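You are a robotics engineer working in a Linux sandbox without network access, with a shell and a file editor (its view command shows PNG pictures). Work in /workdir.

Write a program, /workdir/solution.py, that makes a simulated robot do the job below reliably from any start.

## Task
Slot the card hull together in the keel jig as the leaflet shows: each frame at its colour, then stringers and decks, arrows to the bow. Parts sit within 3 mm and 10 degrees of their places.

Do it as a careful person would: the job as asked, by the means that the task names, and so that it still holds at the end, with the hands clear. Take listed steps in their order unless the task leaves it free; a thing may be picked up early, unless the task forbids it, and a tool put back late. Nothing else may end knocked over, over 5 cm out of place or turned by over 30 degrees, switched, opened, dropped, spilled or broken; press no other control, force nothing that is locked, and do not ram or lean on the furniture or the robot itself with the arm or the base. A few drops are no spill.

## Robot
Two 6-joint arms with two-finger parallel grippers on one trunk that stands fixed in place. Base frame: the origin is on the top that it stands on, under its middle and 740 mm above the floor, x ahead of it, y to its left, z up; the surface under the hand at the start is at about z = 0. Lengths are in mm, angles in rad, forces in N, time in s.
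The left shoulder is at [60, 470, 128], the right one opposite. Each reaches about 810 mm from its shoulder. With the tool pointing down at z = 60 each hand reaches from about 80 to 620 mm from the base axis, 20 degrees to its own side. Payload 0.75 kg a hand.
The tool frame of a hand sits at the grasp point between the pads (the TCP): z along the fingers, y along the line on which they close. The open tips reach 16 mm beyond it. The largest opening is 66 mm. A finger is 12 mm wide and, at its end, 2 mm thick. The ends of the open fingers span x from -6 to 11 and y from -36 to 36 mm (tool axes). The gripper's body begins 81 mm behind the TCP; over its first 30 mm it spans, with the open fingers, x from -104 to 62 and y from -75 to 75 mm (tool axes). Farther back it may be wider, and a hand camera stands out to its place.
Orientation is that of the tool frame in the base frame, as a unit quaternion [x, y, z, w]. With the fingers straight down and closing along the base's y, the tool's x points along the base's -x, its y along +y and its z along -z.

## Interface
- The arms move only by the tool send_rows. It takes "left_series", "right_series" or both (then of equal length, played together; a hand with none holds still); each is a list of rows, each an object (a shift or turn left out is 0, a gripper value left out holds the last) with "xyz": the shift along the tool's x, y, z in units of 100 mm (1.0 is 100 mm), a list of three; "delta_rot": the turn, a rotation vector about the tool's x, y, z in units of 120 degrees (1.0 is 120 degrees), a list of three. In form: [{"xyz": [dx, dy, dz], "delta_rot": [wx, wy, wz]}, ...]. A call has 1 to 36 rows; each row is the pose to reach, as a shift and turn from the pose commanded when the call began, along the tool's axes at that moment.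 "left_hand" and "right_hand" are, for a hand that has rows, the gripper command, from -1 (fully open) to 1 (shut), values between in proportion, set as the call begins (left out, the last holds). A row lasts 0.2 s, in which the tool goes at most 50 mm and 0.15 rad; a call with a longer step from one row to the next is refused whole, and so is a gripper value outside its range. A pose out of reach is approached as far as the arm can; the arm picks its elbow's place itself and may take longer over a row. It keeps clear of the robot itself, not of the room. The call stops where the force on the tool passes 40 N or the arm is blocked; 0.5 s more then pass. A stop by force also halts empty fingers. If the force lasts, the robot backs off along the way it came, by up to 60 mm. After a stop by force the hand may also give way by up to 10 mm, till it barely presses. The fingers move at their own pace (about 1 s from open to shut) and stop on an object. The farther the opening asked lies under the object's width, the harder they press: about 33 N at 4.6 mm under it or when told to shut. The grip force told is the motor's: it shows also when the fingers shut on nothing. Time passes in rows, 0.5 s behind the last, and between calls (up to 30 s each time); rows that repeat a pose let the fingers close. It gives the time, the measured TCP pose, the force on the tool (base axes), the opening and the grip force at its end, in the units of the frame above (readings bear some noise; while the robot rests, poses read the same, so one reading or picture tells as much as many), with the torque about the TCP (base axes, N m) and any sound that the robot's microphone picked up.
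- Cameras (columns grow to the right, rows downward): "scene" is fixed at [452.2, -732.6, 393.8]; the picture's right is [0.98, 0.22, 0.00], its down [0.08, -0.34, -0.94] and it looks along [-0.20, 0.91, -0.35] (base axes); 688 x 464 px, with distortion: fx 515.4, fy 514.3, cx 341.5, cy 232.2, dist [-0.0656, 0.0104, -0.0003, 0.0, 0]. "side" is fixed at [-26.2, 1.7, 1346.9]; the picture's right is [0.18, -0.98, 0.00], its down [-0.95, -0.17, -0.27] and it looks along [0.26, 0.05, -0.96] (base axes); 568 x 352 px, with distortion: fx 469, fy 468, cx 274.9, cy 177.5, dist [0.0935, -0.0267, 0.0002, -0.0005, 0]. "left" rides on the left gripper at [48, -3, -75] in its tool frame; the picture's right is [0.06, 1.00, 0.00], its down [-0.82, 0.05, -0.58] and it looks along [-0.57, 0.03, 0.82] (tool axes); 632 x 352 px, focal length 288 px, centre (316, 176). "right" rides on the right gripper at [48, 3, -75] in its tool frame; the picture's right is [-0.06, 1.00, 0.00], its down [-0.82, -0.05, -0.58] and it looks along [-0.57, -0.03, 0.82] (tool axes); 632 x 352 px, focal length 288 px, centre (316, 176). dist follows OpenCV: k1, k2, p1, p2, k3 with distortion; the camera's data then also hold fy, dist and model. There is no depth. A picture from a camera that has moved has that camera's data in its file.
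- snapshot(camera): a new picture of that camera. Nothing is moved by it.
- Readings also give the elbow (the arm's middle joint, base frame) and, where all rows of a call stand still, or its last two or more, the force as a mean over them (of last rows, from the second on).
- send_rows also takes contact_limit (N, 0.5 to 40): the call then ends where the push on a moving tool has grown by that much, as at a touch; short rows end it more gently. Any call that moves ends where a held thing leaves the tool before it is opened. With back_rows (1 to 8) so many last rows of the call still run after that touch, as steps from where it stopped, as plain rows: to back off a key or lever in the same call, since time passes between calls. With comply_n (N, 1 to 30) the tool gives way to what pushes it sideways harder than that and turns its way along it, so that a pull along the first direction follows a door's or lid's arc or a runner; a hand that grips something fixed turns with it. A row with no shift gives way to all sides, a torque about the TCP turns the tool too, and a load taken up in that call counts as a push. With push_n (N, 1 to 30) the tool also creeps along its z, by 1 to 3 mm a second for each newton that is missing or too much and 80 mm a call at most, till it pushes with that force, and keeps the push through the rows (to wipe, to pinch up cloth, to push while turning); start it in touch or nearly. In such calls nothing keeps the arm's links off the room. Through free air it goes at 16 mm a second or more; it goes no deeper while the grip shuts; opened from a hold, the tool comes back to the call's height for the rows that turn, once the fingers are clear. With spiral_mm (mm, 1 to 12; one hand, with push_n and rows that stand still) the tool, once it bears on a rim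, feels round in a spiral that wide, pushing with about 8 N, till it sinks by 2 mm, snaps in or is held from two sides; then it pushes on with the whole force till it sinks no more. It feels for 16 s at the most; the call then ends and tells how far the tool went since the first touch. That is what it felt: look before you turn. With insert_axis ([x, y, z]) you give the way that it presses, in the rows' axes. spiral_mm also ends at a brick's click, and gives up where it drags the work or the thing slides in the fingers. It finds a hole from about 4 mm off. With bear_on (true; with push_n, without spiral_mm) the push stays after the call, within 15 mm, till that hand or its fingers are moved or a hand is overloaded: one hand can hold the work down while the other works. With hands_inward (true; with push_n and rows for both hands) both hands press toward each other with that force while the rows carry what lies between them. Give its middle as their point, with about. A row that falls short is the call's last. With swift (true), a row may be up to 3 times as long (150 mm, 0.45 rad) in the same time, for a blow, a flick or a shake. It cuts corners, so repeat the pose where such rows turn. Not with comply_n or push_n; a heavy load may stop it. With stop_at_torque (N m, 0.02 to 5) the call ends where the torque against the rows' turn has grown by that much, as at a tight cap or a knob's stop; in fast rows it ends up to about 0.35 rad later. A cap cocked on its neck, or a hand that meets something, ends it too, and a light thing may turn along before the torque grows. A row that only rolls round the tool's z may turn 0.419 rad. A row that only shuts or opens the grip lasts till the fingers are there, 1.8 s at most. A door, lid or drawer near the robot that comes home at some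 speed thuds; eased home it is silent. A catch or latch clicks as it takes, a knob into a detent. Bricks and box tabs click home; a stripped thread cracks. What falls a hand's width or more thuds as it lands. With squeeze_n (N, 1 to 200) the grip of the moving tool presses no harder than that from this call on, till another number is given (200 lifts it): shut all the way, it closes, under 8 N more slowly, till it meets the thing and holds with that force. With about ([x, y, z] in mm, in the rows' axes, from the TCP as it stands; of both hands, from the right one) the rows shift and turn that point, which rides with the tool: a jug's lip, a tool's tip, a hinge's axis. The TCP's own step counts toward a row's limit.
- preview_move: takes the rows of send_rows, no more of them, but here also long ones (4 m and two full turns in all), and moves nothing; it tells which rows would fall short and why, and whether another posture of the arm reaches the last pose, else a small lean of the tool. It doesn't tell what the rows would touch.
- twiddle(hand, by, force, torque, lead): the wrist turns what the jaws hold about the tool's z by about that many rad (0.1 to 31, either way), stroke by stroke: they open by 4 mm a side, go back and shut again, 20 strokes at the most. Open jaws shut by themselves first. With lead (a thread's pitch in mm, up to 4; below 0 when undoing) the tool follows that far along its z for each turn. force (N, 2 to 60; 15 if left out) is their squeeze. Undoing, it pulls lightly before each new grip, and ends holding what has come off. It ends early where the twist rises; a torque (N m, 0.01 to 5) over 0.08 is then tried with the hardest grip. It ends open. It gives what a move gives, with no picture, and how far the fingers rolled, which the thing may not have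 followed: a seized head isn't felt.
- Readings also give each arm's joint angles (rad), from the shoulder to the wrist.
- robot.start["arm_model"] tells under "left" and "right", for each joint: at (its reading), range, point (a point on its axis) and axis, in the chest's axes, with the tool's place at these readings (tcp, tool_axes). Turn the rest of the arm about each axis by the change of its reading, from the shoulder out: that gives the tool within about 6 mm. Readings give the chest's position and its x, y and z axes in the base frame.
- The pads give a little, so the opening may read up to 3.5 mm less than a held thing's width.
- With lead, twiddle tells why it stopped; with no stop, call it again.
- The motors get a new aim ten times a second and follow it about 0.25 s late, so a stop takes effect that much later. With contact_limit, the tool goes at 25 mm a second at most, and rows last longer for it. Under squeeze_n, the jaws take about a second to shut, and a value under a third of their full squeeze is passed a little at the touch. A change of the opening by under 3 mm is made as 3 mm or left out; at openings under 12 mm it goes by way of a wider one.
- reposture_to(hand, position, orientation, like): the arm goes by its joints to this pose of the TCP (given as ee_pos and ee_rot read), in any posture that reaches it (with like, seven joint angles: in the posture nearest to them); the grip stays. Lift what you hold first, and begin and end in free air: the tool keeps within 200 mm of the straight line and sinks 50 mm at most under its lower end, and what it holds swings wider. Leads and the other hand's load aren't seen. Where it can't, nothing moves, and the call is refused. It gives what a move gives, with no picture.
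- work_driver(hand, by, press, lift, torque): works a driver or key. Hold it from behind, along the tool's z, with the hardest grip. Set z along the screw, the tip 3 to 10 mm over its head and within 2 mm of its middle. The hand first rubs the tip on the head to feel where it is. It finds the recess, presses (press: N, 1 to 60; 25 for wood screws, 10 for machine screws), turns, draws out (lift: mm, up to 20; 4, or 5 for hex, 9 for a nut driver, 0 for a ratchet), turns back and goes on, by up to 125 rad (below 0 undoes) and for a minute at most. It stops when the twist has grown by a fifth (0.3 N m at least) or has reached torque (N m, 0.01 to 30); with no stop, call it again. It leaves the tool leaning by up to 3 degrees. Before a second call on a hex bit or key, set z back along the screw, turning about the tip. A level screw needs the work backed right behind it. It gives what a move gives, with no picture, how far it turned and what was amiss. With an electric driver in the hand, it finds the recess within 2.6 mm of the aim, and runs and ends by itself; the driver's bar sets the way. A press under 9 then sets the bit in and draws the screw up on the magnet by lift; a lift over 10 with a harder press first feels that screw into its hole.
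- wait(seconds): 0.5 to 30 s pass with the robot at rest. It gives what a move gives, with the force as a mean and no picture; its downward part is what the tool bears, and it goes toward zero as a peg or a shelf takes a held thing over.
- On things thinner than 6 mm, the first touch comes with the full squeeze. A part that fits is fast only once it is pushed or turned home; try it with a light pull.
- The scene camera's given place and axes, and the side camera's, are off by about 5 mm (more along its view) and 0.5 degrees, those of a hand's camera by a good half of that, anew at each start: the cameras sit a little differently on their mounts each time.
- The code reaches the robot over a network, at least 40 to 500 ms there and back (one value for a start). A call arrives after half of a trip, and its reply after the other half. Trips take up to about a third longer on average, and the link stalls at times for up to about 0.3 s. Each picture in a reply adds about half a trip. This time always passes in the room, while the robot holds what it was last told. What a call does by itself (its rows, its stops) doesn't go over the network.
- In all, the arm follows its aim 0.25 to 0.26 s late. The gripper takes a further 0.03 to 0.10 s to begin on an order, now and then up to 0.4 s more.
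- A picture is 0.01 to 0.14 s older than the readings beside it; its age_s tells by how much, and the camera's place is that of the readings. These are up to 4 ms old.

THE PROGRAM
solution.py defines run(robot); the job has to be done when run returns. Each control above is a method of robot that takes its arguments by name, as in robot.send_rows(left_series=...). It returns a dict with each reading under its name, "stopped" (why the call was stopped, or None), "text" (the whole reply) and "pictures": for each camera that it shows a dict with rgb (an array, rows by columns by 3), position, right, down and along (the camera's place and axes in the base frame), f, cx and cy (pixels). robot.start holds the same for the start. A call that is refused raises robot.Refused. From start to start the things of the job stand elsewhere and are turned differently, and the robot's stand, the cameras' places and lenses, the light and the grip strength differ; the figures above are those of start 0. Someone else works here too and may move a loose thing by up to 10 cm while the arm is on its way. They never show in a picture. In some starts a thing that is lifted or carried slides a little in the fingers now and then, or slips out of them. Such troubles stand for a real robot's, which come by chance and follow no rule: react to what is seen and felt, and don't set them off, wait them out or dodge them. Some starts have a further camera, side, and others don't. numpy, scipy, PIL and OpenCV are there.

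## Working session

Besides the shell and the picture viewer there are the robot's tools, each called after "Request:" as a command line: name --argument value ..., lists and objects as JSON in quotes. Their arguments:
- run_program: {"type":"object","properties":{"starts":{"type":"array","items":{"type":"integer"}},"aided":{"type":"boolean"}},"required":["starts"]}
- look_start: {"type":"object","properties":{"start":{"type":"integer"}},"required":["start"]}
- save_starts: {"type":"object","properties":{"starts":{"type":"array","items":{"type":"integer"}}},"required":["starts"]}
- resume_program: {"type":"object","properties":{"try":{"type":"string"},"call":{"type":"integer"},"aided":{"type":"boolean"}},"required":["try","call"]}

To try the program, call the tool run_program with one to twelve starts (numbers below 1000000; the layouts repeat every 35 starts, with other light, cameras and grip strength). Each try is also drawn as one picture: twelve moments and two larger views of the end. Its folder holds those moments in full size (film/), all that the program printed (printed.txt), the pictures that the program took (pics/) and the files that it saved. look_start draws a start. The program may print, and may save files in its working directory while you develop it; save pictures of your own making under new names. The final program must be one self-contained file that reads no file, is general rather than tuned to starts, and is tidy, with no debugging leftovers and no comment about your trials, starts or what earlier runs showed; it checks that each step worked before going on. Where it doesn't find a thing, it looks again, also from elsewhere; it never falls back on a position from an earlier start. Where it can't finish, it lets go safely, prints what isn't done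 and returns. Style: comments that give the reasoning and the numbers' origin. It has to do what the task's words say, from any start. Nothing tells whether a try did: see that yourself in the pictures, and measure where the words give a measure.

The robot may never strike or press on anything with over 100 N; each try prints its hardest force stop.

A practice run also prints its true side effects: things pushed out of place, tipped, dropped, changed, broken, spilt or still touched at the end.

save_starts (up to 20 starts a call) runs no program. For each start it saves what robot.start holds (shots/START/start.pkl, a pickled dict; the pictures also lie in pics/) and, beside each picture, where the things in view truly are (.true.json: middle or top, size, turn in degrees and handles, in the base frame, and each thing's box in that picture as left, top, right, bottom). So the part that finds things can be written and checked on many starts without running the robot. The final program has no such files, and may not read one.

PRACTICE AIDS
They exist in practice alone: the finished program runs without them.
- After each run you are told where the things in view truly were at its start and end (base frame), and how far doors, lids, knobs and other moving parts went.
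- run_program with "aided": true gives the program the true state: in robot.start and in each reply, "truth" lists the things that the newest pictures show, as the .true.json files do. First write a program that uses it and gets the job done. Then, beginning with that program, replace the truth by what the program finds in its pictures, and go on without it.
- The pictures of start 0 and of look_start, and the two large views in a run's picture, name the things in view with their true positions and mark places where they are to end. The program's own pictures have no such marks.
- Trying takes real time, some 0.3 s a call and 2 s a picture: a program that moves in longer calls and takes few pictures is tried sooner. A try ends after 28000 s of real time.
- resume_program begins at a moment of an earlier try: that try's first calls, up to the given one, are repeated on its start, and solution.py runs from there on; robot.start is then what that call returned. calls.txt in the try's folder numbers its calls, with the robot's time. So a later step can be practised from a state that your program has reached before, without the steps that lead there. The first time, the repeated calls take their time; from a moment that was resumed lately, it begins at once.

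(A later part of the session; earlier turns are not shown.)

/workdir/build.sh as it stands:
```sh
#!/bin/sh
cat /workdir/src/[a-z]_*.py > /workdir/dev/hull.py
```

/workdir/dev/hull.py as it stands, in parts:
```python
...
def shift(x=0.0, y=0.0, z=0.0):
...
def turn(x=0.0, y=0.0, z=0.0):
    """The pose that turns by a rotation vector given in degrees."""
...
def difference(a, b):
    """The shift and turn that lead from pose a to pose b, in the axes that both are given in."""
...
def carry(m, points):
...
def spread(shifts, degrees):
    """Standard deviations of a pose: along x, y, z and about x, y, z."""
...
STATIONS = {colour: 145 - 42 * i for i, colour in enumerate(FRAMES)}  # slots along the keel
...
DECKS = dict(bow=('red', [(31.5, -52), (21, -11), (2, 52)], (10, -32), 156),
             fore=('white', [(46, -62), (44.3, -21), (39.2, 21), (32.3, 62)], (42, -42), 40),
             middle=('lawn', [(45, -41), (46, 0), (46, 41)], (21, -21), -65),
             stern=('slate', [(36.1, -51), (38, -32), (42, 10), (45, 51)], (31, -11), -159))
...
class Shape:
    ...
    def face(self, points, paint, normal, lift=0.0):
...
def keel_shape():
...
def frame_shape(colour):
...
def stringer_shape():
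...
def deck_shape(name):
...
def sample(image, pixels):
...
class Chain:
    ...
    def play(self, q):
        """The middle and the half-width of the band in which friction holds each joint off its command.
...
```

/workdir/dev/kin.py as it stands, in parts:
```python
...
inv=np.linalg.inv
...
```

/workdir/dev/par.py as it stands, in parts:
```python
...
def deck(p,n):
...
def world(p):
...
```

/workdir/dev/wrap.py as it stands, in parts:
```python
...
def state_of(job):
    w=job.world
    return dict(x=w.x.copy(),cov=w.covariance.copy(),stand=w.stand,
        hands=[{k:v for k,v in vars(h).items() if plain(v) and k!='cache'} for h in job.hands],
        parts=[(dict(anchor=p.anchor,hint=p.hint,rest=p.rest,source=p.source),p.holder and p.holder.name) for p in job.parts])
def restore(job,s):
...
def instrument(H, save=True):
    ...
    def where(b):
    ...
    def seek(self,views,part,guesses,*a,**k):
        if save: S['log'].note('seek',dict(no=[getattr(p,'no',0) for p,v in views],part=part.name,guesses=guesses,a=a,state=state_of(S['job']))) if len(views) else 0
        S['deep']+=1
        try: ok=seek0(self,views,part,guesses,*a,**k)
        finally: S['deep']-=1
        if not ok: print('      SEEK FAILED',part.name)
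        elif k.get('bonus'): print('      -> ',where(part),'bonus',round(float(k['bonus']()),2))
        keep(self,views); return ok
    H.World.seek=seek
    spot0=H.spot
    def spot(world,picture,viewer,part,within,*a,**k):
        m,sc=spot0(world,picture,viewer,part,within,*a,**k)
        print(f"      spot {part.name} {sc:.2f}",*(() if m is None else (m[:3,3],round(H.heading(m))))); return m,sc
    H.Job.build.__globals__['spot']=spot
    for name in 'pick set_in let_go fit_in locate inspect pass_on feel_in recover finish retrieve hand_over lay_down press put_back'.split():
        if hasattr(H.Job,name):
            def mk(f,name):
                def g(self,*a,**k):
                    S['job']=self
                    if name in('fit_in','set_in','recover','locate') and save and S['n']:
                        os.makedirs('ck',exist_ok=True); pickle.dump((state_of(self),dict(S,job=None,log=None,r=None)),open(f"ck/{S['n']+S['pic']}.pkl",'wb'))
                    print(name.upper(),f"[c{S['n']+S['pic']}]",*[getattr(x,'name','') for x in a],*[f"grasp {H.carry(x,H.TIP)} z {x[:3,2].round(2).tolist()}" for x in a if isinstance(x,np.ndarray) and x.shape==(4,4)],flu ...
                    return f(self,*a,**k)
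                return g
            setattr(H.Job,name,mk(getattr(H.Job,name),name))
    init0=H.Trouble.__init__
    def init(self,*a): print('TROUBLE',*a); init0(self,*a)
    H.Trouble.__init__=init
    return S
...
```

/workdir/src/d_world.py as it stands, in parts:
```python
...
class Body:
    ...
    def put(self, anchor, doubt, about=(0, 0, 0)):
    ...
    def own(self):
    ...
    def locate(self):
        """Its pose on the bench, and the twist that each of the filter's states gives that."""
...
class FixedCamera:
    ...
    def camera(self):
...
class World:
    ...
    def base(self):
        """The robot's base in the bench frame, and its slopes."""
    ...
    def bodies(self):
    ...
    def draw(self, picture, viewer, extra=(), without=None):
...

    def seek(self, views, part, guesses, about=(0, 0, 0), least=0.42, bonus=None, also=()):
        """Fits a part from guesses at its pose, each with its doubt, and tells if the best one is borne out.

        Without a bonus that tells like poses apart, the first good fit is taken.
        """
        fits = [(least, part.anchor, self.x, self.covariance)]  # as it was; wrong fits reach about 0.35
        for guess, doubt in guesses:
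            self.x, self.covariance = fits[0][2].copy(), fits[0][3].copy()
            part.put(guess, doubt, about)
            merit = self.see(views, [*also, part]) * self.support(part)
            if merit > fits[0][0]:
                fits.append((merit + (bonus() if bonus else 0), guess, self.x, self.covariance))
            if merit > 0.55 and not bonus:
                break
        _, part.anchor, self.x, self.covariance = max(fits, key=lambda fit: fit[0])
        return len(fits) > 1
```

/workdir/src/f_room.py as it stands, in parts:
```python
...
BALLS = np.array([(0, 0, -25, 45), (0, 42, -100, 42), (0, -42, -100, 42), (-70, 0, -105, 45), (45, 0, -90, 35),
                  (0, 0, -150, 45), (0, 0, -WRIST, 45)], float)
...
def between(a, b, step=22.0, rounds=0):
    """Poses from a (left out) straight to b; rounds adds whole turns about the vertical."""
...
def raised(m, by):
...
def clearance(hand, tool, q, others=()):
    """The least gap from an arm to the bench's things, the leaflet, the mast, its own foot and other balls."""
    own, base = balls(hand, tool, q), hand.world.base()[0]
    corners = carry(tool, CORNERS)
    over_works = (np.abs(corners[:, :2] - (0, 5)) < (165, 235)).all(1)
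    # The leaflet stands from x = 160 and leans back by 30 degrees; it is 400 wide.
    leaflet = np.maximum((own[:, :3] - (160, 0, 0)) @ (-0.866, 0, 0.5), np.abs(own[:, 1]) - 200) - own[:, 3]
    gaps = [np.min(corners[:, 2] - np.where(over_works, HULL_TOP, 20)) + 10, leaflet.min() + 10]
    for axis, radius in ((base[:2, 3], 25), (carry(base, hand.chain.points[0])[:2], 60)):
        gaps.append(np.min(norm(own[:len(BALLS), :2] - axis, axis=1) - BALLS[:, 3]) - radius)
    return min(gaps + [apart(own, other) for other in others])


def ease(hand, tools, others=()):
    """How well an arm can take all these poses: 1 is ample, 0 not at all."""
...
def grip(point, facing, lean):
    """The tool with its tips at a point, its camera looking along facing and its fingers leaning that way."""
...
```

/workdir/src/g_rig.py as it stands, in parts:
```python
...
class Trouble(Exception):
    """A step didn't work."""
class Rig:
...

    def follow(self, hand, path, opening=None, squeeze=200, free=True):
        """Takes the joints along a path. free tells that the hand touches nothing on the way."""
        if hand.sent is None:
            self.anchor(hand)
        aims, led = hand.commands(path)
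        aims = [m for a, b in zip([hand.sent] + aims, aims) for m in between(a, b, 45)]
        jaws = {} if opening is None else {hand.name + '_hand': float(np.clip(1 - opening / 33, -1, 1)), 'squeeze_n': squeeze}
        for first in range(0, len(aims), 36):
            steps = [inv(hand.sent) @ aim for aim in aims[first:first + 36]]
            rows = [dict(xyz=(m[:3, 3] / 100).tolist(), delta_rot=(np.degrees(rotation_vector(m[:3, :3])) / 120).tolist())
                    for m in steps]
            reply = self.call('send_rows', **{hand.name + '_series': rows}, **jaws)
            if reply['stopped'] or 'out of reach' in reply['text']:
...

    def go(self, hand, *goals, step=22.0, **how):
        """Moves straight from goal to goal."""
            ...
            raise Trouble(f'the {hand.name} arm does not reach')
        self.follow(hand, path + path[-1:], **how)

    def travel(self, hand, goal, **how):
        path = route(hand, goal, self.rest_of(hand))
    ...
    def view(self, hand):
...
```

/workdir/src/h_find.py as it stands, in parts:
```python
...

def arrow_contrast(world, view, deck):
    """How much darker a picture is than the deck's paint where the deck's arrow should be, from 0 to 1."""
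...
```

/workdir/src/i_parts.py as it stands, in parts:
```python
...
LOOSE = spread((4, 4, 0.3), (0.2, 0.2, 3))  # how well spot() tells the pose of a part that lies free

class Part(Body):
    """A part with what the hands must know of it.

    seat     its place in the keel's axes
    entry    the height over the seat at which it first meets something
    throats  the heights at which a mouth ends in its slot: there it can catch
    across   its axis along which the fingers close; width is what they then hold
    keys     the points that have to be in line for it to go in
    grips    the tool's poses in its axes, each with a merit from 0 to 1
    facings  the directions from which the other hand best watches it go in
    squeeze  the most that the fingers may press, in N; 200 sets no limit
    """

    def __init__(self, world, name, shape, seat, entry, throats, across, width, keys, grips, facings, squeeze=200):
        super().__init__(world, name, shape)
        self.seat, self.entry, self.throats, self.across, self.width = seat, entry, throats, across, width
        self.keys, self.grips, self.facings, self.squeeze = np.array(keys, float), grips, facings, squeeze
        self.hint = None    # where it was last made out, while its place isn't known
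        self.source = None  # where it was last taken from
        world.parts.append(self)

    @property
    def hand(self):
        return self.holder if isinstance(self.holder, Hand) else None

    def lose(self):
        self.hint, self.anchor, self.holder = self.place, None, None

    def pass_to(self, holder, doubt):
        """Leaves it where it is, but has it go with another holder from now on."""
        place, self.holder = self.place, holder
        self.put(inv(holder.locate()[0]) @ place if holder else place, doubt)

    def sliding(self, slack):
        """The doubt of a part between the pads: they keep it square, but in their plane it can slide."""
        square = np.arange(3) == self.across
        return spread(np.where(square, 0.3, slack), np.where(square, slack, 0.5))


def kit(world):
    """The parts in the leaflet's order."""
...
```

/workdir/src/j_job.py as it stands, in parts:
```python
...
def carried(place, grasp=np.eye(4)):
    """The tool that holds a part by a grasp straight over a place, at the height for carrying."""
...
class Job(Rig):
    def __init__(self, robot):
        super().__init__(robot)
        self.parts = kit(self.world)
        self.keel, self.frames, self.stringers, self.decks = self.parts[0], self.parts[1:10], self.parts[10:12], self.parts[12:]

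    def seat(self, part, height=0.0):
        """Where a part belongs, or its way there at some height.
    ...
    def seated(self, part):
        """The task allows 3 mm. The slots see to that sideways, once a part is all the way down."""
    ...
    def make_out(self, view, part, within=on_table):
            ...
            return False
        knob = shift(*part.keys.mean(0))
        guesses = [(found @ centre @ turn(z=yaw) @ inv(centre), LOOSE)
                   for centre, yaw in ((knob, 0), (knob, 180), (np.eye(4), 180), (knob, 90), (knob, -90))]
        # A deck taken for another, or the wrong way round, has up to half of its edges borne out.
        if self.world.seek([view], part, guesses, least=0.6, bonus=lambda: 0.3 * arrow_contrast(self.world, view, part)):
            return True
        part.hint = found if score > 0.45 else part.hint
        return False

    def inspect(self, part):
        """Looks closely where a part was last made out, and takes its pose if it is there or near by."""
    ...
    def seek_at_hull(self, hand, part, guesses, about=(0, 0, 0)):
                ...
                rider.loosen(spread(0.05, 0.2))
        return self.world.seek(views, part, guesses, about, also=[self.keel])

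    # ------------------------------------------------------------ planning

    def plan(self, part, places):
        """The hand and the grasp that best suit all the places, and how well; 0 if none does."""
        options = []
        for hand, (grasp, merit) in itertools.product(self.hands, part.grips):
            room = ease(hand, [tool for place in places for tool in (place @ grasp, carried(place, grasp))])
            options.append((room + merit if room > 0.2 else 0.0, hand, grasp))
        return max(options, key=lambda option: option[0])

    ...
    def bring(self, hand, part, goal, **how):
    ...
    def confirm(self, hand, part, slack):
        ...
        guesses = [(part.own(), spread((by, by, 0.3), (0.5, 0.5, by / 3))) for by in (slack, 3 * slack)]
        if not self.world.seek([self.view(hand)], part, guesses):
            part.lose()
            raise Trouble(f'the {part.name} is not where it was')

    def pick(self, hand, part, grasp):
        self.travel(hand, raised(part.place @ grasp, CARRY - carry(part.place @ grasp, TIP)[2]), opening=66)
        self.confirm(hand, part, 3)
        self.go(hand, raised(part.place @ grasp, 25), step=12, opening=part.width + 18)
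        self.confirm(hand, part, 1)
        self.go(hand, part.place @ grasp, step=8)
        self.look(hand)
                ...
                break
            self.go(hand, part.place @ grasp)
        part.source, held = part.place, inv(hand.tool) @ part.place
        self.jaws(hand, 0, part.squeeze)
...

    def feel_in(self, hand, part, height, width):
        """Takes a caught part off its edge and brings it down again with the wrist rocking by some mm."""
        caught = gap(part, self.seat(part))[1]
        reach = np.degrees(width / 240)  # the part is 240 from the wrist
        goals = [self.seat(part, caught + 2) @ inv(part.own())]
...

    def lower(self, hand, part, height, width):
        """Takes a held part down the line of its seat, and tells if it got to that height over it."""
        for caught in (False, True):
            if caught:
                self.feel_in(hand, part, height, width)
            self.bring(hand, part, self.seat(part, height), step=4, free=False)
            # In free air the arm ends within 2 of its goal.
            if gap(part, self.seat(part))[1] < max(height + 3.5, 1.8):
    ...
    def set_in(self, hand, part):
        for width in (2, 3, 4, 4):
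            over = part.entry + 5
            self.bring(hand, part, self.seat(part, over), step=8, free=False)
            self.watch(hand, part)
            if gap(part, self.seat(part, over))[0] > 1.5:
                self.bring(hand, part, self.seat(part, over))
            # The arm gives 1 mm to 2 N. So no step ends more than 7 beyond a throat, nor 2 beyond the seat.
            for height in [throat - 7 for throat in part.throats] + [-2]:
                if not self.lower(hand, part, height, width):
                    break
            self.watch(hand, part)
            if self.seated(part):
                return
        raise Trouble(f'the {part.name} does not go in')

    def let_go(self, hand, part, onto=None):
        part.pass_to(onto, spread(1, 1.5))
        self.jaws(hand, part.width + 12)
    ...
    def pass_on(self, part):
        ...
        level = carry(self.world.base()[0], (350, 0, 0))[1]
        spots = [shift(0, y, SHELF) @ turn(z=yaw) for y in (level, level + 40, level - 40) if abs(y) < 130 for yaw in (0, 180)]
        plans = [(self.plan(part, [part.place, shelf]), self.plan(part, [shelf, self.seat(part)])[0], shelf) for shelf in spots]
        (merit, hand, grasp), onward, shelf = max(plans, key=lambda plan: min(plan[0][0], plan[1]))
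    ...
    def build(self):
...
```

```bash
cd /workdir; python - <<'E'
def edit(p,*pairs):
    p='/workdir/src/'+p; s=open(p).read()
    for a,b in pairs:
        assert a in s,(p,a)
        s=s.replace(a,b)
    open(p,'w').write(s)
s=open('/workdir/src/h_find.py').read()
s=s[:s.index("def arrow_contrast")]+'''def arrow_contrast(world, view, deck, yaw):
    """How much darker than the deck beside it a picture is where the arrow is, were the deck turned by yaw.

    The arrow gives 0.6 to 1.5 and bare card under 0.15. None if that place doesn't show.
    """
    (picture, viewer), drawing = view, world.draw(*view)
    points = np.array([(x, deck.keys[0, 1] + y, 4) for x in (0, -7, 7) for y in (10, 11.5)])
    pixels = picture.pixels(carry(inv(viewer.camera()[0]) @ deck.place @ deck.spun(yaw), points))
    columns, rows = np.round(pixels).astype(int).T
    if (pixels < 1).any() or (pixels > picture.size - 2).any():
        return None
    faces = drawing.face[rows, columns]
    if (drawing.owner[faces] != world.bodies().index(deck)).any() or (drawing.paints[faces] == 'block').any():
        return None
    light = np.log(sample(picture.smooth, pixels[None])[0].max(1) + 10).reshape(3, 2).mean(1)
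    return light[1:].min() - light[0]
'''
open('/workdir/src/h_find.py','w').write(s)
edit('f_room.py',
("""    for axis, radius in ((base[:2, 3], 25), (carry(base, hand.chain.points[0])[:2], 60)):
        gaps.append(np.min(norm(own[:len(BALLS), :2] - axis, axis=1) - BALLS[:, 3]) - radius)
""","""    # The robot's own guard, asked by previews, keeps the body's two wings 30 farther off the foot than the rest.
    foot = np.where((BALLS[:, 1] != 0) & (own[:len(BALLS), 2] < 200), 85, 55)
    for axis, radius in ((base[:2, 3], 25), (carry(base, hand.chain.points[0])[:2], foot)):
        gaps.append(np.min(norm(own[:len(BALLS), :2] - axis, axis=1) - BALLS[:, 3] - radius))
"""))
edit('g_rig.py',
("def follow(self, hand, path, opening=None, squeeze=200, free=True):\n        \"\"\"Takes the joints along a path. free tells that the hand touches nothing on the way.\"\"\"",
 "def follow(self, hand, path, opening=None, squeeze=200, step=35.0, free=True):\n        \"\"\"Takes the joints along a path. free tells that the hand touches nothing on the way.\n\n        A joint that turns back has its command jump across its band. Done in one row, that would make it\n        overshoot by up to 7 mm, so the jump is spread over rows that are little longer than the path's.\n        \"\"\""),
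("between(a, b, 45)]","between(a, b, 1.3 * step)]"),
("self.follow(hand, path + path[-1:], **how)\n\n    def travel","self.follow(hand, path + path[-1:], step=step, **how)\n\n    def travel"))
s=open('/workdir/src/i_parts.py').read()
a=s.index("class Part(Body):")
s=s[:a]+'''class Part(Body):
    """A part with what the hands must know of it.

    seat     its place in the keel's axes
    entry    the height over the seat at which it first meets something
    throats  the heights at which a mouth ends in its slot: there it can catch
    keys     the points that have to be in line for it to go in
    widths   what the fingers hold, by the axis along which they close
    grips    the tool's poses in its axes, each with a merit from 0 to 1
    facings  the directions from which the other hand best watches it go in
    """
    squeeze = 200         # the most that the fingers may press, in N: no limit on card held by its faces
    sways = (2, 3, 4, 4)  # how far it is rocked where it catches, try by try

    def __init__(self, world, name, shape, seat, entry, throats, keys, widths, grips, facings):
        super().__init__(world, name, shape)
        self.seat, self.entry, self.throats, self.keys = seat, entry, throats, np.array(keys, float)
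        self.widths, self.grips, self.facings = widths, grips, facings
        self.across = min(widths)  # the axis along which it is held
        self.hint = None           # where it was last made out, while its place isn't known
        self.source = None         # where it was last taken from
        world.parts.append(self)

    @property
    def hand(self):
        return self.holder if isinstance(self.holder, Hand) else None

    @property
    def width(self):
        return self.widths[self.across]

    def lose(self):
        self.hint, self.anchor, self.holder = self.place, None, None

    def pass_to(self, holder, doubt):
        """Leaves it where it is, but has it go with another holder from now on."""
        place, self.holder = self.place, holder
        self.put(inv(holder.locate()[0]) @ place if holder else place, doubt)

    def sliding(self, slack):
        """The doubt of a part between the pads: they keep it square, but in their plane it can slide."""
        square = np.arange(3) == self.across
        return spread(np.where(square, 0.3, slack), np.where(square, slack, 0.5))

    def spun(self, yaw):
        """The turn about the vertical between its keys, in its own axes."""
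        middle = shift(*self.keys.mean(0))
        return middle @ turn(z=yaw) @ inv(middle)


class Deck(Part):
    """A deck is taken by its knob, across the keel: then the camera sees one of its slots."""
    # That squeezes it in its own plane, where it bears some 20 N but buckles under the full 33.
    squeeze = 14
    # The tabs have no lead across the keel, and a deck that rubs on them drags the hull along in the
    # jig's play. So a fresh start does more than rocking, and that has to be wide.
    sways = (0, 0, 0, 5, 0, 0, 6)

    def __init__(self, world, name):
        _, _, slots, y = DECKS[name]
        knob, leans = np.mean(slots), range(-30, 31, 10)
        super().__init__(world, name + ' deck', deck_shape(name), shift(0, y, 52), 8, [8], [(0, s, 0) for s in slots],
                         {0: 24, 1: 18}, grips([(0, knob, 8.5)], (90, -90), leans, 0), (90, -90))
        # Close to an arm's foot the gripper may only have room the other way round.
        self.spare_grips = [(grasp, merit - 0.5) for grasp, merit in grips([(0, knob, 8.5)], (0, 180), leans, 0)]


def grips(points, facings, leans, best_lean):
    return [(grip(np.array(point, float), facing, lean), 1 - abs(lean - best_lean) / 100 - abs(point[1]) / 400)
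            for point in points for facing in facings for lean in leans]


def kit(world):
    """The parts in the leaflet's order."""
    # Keel and stringers are taken between two slots; the keel low down, so that it can't swing.
    parts = [Part(world, 'keel', keel_shape(), np.eye(4), 18, [13.5], [(0, -205, 0), (0, 174, 0)], {0: 4},
                  grips([(0, y, 32) for y in (-86, -44, -2, 40, 82, 124)], (90, -90), range(0, 31, 10), 0), (45, -45))]
    # A frame is taken 10 deep and beside its middle, where the tips don't meet the keel and its tabs.
    for colour, y in STATIONS.items():
        parts.append(Part(world, colour + ' frame', frame_shape(colour), shift(0, y, 2), 50, [42, 22],
                          [(0, 0, 0), (0, 0, 24)], {1: 4}, grips([(-13, 0, 40)], (0,), range(15, 36, 5), 20), (90, -90)))
    for name, x in (('far', 22), ('near', -22)):
        parts.append(Part(world, name + ' stringer', stringer_shape(), shift(x, -44, 36), 16, [12],
                          [(0, -140, 0), (0, 140, 0)], {0: 4},
                          grips([(0, y, 8) for y in (-42, 0, 42)], (90, -90), range(0, 31, 10), 0), (45, -45)))
    return parts + [Deck(world, name) for name in DECKS]
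'''
open('/workdir/src/i_parts.py','w').write(s)
edit('d_world.py',
("least=0.42, bonus=None, also=()):","least=0.42, enough=0.55, also=()):"),
("""
        Without a bonus that tells like poses apart, the first good fit is taken.
""","""
        Wrong fits reach a support of about 0.35. The first fit that has enough of it is taken.
"""),
("  # as it was; wrong fits reach about 0.35","  # as it was"),
("fits.append((merit + (bonus() if bonus else 0), guess","fits.append((merit, guess"),
("if merit > 0.55 and not bonus:","if merit > enough:"))
edit('j_job.py',
("""        knob = shift(*part.keys.mean(0))
        guesses = [(found @ centre @ turn(z=yaw) @ inv(centre), LOOSE)
                   for centre, yaw in ((knob, 0), (knob, 180), (np.eye(4), 180), (knob, 90), (knob, -90))]
""","""        guesses = [(found @ spin, LOOSE) for spin in [part.spun(yaw) for yaw in (0, 180, 90, -90)] + [turn(z=180)]]
"""),
("""least=0.6, bonus=lambda: 0.3 * arrow_contrast(self.world, view, part)):
            return True
""","""least=0.6, enough=1):
            self.heed_arrow([view], part)
            return True
"""),
("""    def inspect(self, part):""","""    def heed_arrow(self, views, part):
        \"\"\"Turns a deck's model round if its arrow shows at the other end, and tells if it did.

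        The middle deck's outline is the same both ways to within 1 mm.
        \"\"\"
        if part not in self.decks:
            return False
        ahead, behind = ([c for view in views if (c := arrow_contrast(self.world, view, part, yaw)) is not None]
                         for yaw in (0, 180))
        if max(behind, default=0) < max(0.3, 2 * max(ahead, default=0)):
            return False
        part.put(part.own() @ part.spun(180), spread(0.5, 0.5))
        return True

    def inspect(self, part):"""),
("""        return self.world.seek(views, part, guesses, about, also=[self.keel])
""","""        found = self.world.seek(views, part, guesses, about, also=[self.keel])
        if found and part.hand is None:
            self.heed_arrow(views, part)
        return found
"""),
("""    def plan(self, part, places):
        \"\"\"The hand and the grasp that best suit all the places, and how well; 0 if none does.\"\"\"
        options = []
        for hand, (grasp, merit) in itertools.product(self.hands, part.grips):
            room = ease(hand, [tool for place in places for tool in (place @ grasp, carried(place, grasp))])
            options.append((room + merit if room > 0.2 else 0.0, hand, grasp))
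""","""    def plan(self, part, places, spare_grips=()):
        \"\"\"The hand and the grasp that best suit all the places, and how well; 0 if none does.\"\"\"
        options = []
        for hand, (grasp, merit) in itertools.product(self.hands, [*part.grips, *spare_grips]):
            room = ease(hand, [tool for place in places for tool in (place @ grasp, carried(place, grasp))])
            for place, (arm, tool) in itertools.product(places, self.barred):
                if arm is hand and norm(difference(tool, place @ grasp) / spread(20, 15)) < 1:
                    room = 0.0
            options.append((room + merit if room > 0.2 else 0.0, hand, grasp))
"""),
("""        self.parts = kit(self.world)
""","""        self.parts, self.barred = kit(self.world), []  # barred: the grasps that an arm did not get to
"""),
("""        if not self.world.seek([self.view(hand)], part, guesses):
            part.lose()
            raise Trouble(f'the {part.name} is not where it was')
""","""        views = [self.view(hand)]
        if not self.world.seek(views, part, guesses):
            part.lose()
            raise Trouble(f'the {part.name} is not where it was')
        if self.heed_arrow(views, part):
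            raise Trouble(f'the {part.name} lies the other way round')

    def reach_down(self, hand, part, grasp, height, **how):
        try:
            self.go(hand, raised(part.place @ grasp, height), **how)
        except Trouble:
            self.barred.append((hand, part.place @ grasp))
            raise
"""),
("""    def pick(self, hand, part, grasp):
""","""    def pick(self, hand, part, grasp):
        part.across = int(np.abs(grasp[:3, 1]).argmax())
"""),
("self.go(hand, raised(part.place @ grasp, 25), step=12, opening=part.width + 18)","self.reach_down(hand, part, grasp, 25, step=12, opening=part.width + 18)"),
("self.go(hand, part.place @ grasp, step=8)","self.reach_down(hand, part, grasp, 0, step=8)"),
("            self.go(hand, part.place @ grasp)\n","            self.reach_down(hand, part, grasp, 0, step=4)\n"),
("""    def lower(self, hand, part, height, width):
        \"\"\"Takes a held part down the line of its seat, and tells if it got to that height over it.\"\"\"
        for caught in (False, True):
            if caught:
                self.feel_in(hand, part, height, width)
            self.bring(hand, part, self.seat(part, height), step=4, free=False)
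""","""    def lower(self, hand, part, height, sway, aim):
        \"\"\"Takes a held part down the line of its seat, and tells if it got to that height over it.\"\"\"
        for caught in (False, True) if sway else (False,):
            if caught:
                self.feel_in(hand, part, height, sway)
            self.bring(hand, part, aim @ self.seat(part, height), step=4, free=False)
"""),
("def feel_in(self, hand, part, height, width):","def feel_in(self, hand, part, height, sway):"),
("np.degrees(width / 240)","np.degrees(sway / 240)"),
("""        for width in (2, 3, 4, 4):
            over = part.entry + 5
            self.bring(hand, part, self.seat(part, over), step=8, free=False)
""","""        over, aim = part.entry + 5, np.eye(4)
        for sway in part.sways:
            self.bring(hand, part, self.seat(part, over), step=6, free=False)
"""),
("self.bring(hand, part, self.seat(part, over))\n","self.bring(hand, part, self.seat(part, over), step=4)\n"),
("self.lower(hand, part, height, width)","self.lower(hand, part, height, sway, aim)"),
("""            if self.seated(part):
                return
        raise""","""            if self.seated(part):
                return
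            if not sway:  # about half of a miss comes again on the same way down
                miss = np.mean(carry(part.place, part.keys) - carry(self.seat(part), part.keys), 0)
                aim = shift(*np.clip(aim[:2, 3] - miss[:2] / 2, -1.2, 1.2))
        raise"""),
("plans = [(self.plan(part, [part.place, shelf]), self.plan(part, [shelf, self.seat(part)])[0], shelf) for shelf in spots]",
 "plans = [(self.plan(part, [part.place, shelf], part.spare_grips), self.plan(part, [shelf, self.seat(part)])[0], shelf)\n                 for shelf in spots]"),
("if abs(y) < 130 for yaw in (0, 180)]","if abs(y) < 130\n                 for yaw in (0, 180, 90, -90)]"),
)
p='/workdir/dev/wrap.py'; s=open(p).read()
s=s.replace("""        elif k.get('bonus'): print('      -> ',where(part),'bonus',round(float(k['bonus']()),2))""","""        elif k.get('enough'): print('      -> ',where(part))""")
s=s.replace("""    H.Job.build.__globals__['spot']=spot
""","""    H.Job.build.__globals__['spot']=spot
    arrow0=H.Job.heed_arrow
    def arrow(self,views,part):
        if part in self.decks: print('      arrow',[[None if (c:=H.arrow_contrast(self.world,v,part,y)) is None else round(float(c),2) for y in (0,180)] for v in views])
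        r=arrow0(self,views,part)
        if r: print('      TURNED ROUND')
        return r
    H.Job.heed_arrow=arrow
""").replace("source=p.source)","source=p.source,across=p.across)")
open(p,'w').write(s)
E
./mkdev.sh; cat dev/t6.py
```

```text
# planning only: which hand/grasp for each part in the 35 layouts
from hull import *; import pickle,time,sys; from truths import truth
np.set_printoptions(suppress=True,linewidth=220,precision=1)
class R: start=pickle.load(open('../shots/0/start.pkl','rb'))
seen=set()
for s in range(35):
    T=truth(s); bx,by=T['black frame']['centre'][:2]
    J=Job(R); w=J.world; w.stand=shift(bx,by); print('start',s,'bench',bx,by)
    cols='blue yellow pink red black green purple orange teal'.split()
    J.keel.put(KEEL_REST,SNUG)
    for c,f in zip(FRAMES,J.frames): f.put(RACK_SLOTS[cols.index(c)],SNUG)
    for f,r in zip(J.stringers,STRINGER_RESTS): f.put(r,SNUG)
    for d in J.decks: t=T[d.name]; d.put(shift(t['centre'][0]-bx,t['centre'][1]-by)@turn(z=t['yaw']+90),SNUG)
    def say(p,places):
        m,h,g=J.plan(p,places); tools=[t for a in places for t in(a@g,carried(a,g))]
        if not m: return 'NONE'
        return f'{h.name[0]} ease {ease(h,tools):.2f} y {carry(g,TIP)[1]:.0f} lean {np.degrees(np.arccos(-g[2,2])):.0f} elbow {min(h.joints(t)[2] for t in tools):.2f}'
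    for p in (J.parts if (bx,by) not in seen else J.decks):
        seat=KEEL_SEAT@p.seat; a=say(p,[p.place,seat])
        if a=='NONE':
            sh=shift(0,-by,SHELF); a+=' | '+say(p,[p.place,sh])+' | '+say(p,[sh,seat])
        e=float(a.split()[2]) if not a.startswith('NONE') else 0
        if e<0.7: print(f'   {p.name:14}',a)
    seen.add((bx,by))
```

```bash
cd /workdir; ls; ls src dev runs; wc -l src/*.py dev/hull.py; cat build.sh mkdev.sh; cat dev/resume.txt
```

```text
build.sh
dev
g
mkdev.sh
mont.py
pics
runs
shots
solution.py
src
src_006
start0
v
dev:
__pycache__
armerr.py
ba0.py
ba1.py
dbg.py
fing.py
fing2.py
fing3.py
fitplay.py
fitshape.py
hull.py
jl.py
kin.py
m.py
par.py
pic.py
rect.py
rect2.py
rep.py
res.py
resume.txt
t1.py
t2.py
t3.py
t4.py
t5.py
t6.py
t7.py
t8.py
trial0_preview.py
trial0_squeeze.py
truths.py
vis.py
wrap.py

runs:
003_start0
004_start13
005_start0
005_start13
005_start5
006_start0
006_start13
006_start5
007_start0
007_start13
007_start30
007_start5
008_start5
009_start0
009_start13
010_start5
011_start5

src:
a_head.py
b_models.py
c_view.py
d_world.py
e_hand.py
f_room.py
g_rig.py
h_find.py
i_parts.py
j_job.py
    99 src/a_head.py
   194 src/b_models.py
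   163 src/c_view.py
   275 src/d_world.py
   173 src/e_hand.py
   121 src/f_room.py
   125 src/g_rig.py
   107 src/h_find.py
    94 src/i_parts.py
   389 src/j_job.py
  1740 dev/hull.py
  3480 total
#!/bin/sh
cat /workdir/src/[a-z]_*.py > /workdir/dev/hull.py
#!/bin/sh
# solution.py = the program + a logging wrapper (development only)
/workdir/build.sh
{ cat /workdir/dev/hull.py; cat <<'X'


import sys, types; sys.path.insert(0, '/workdir/dev'); import wrap; cv2.setNumThreads(1)
_H = types.SimpleNamespace(**globals())
def run(robot): wrap.main(_H, robot)
X
} > /workdir/solution.py
/workdir/runs/007_start5 356
```

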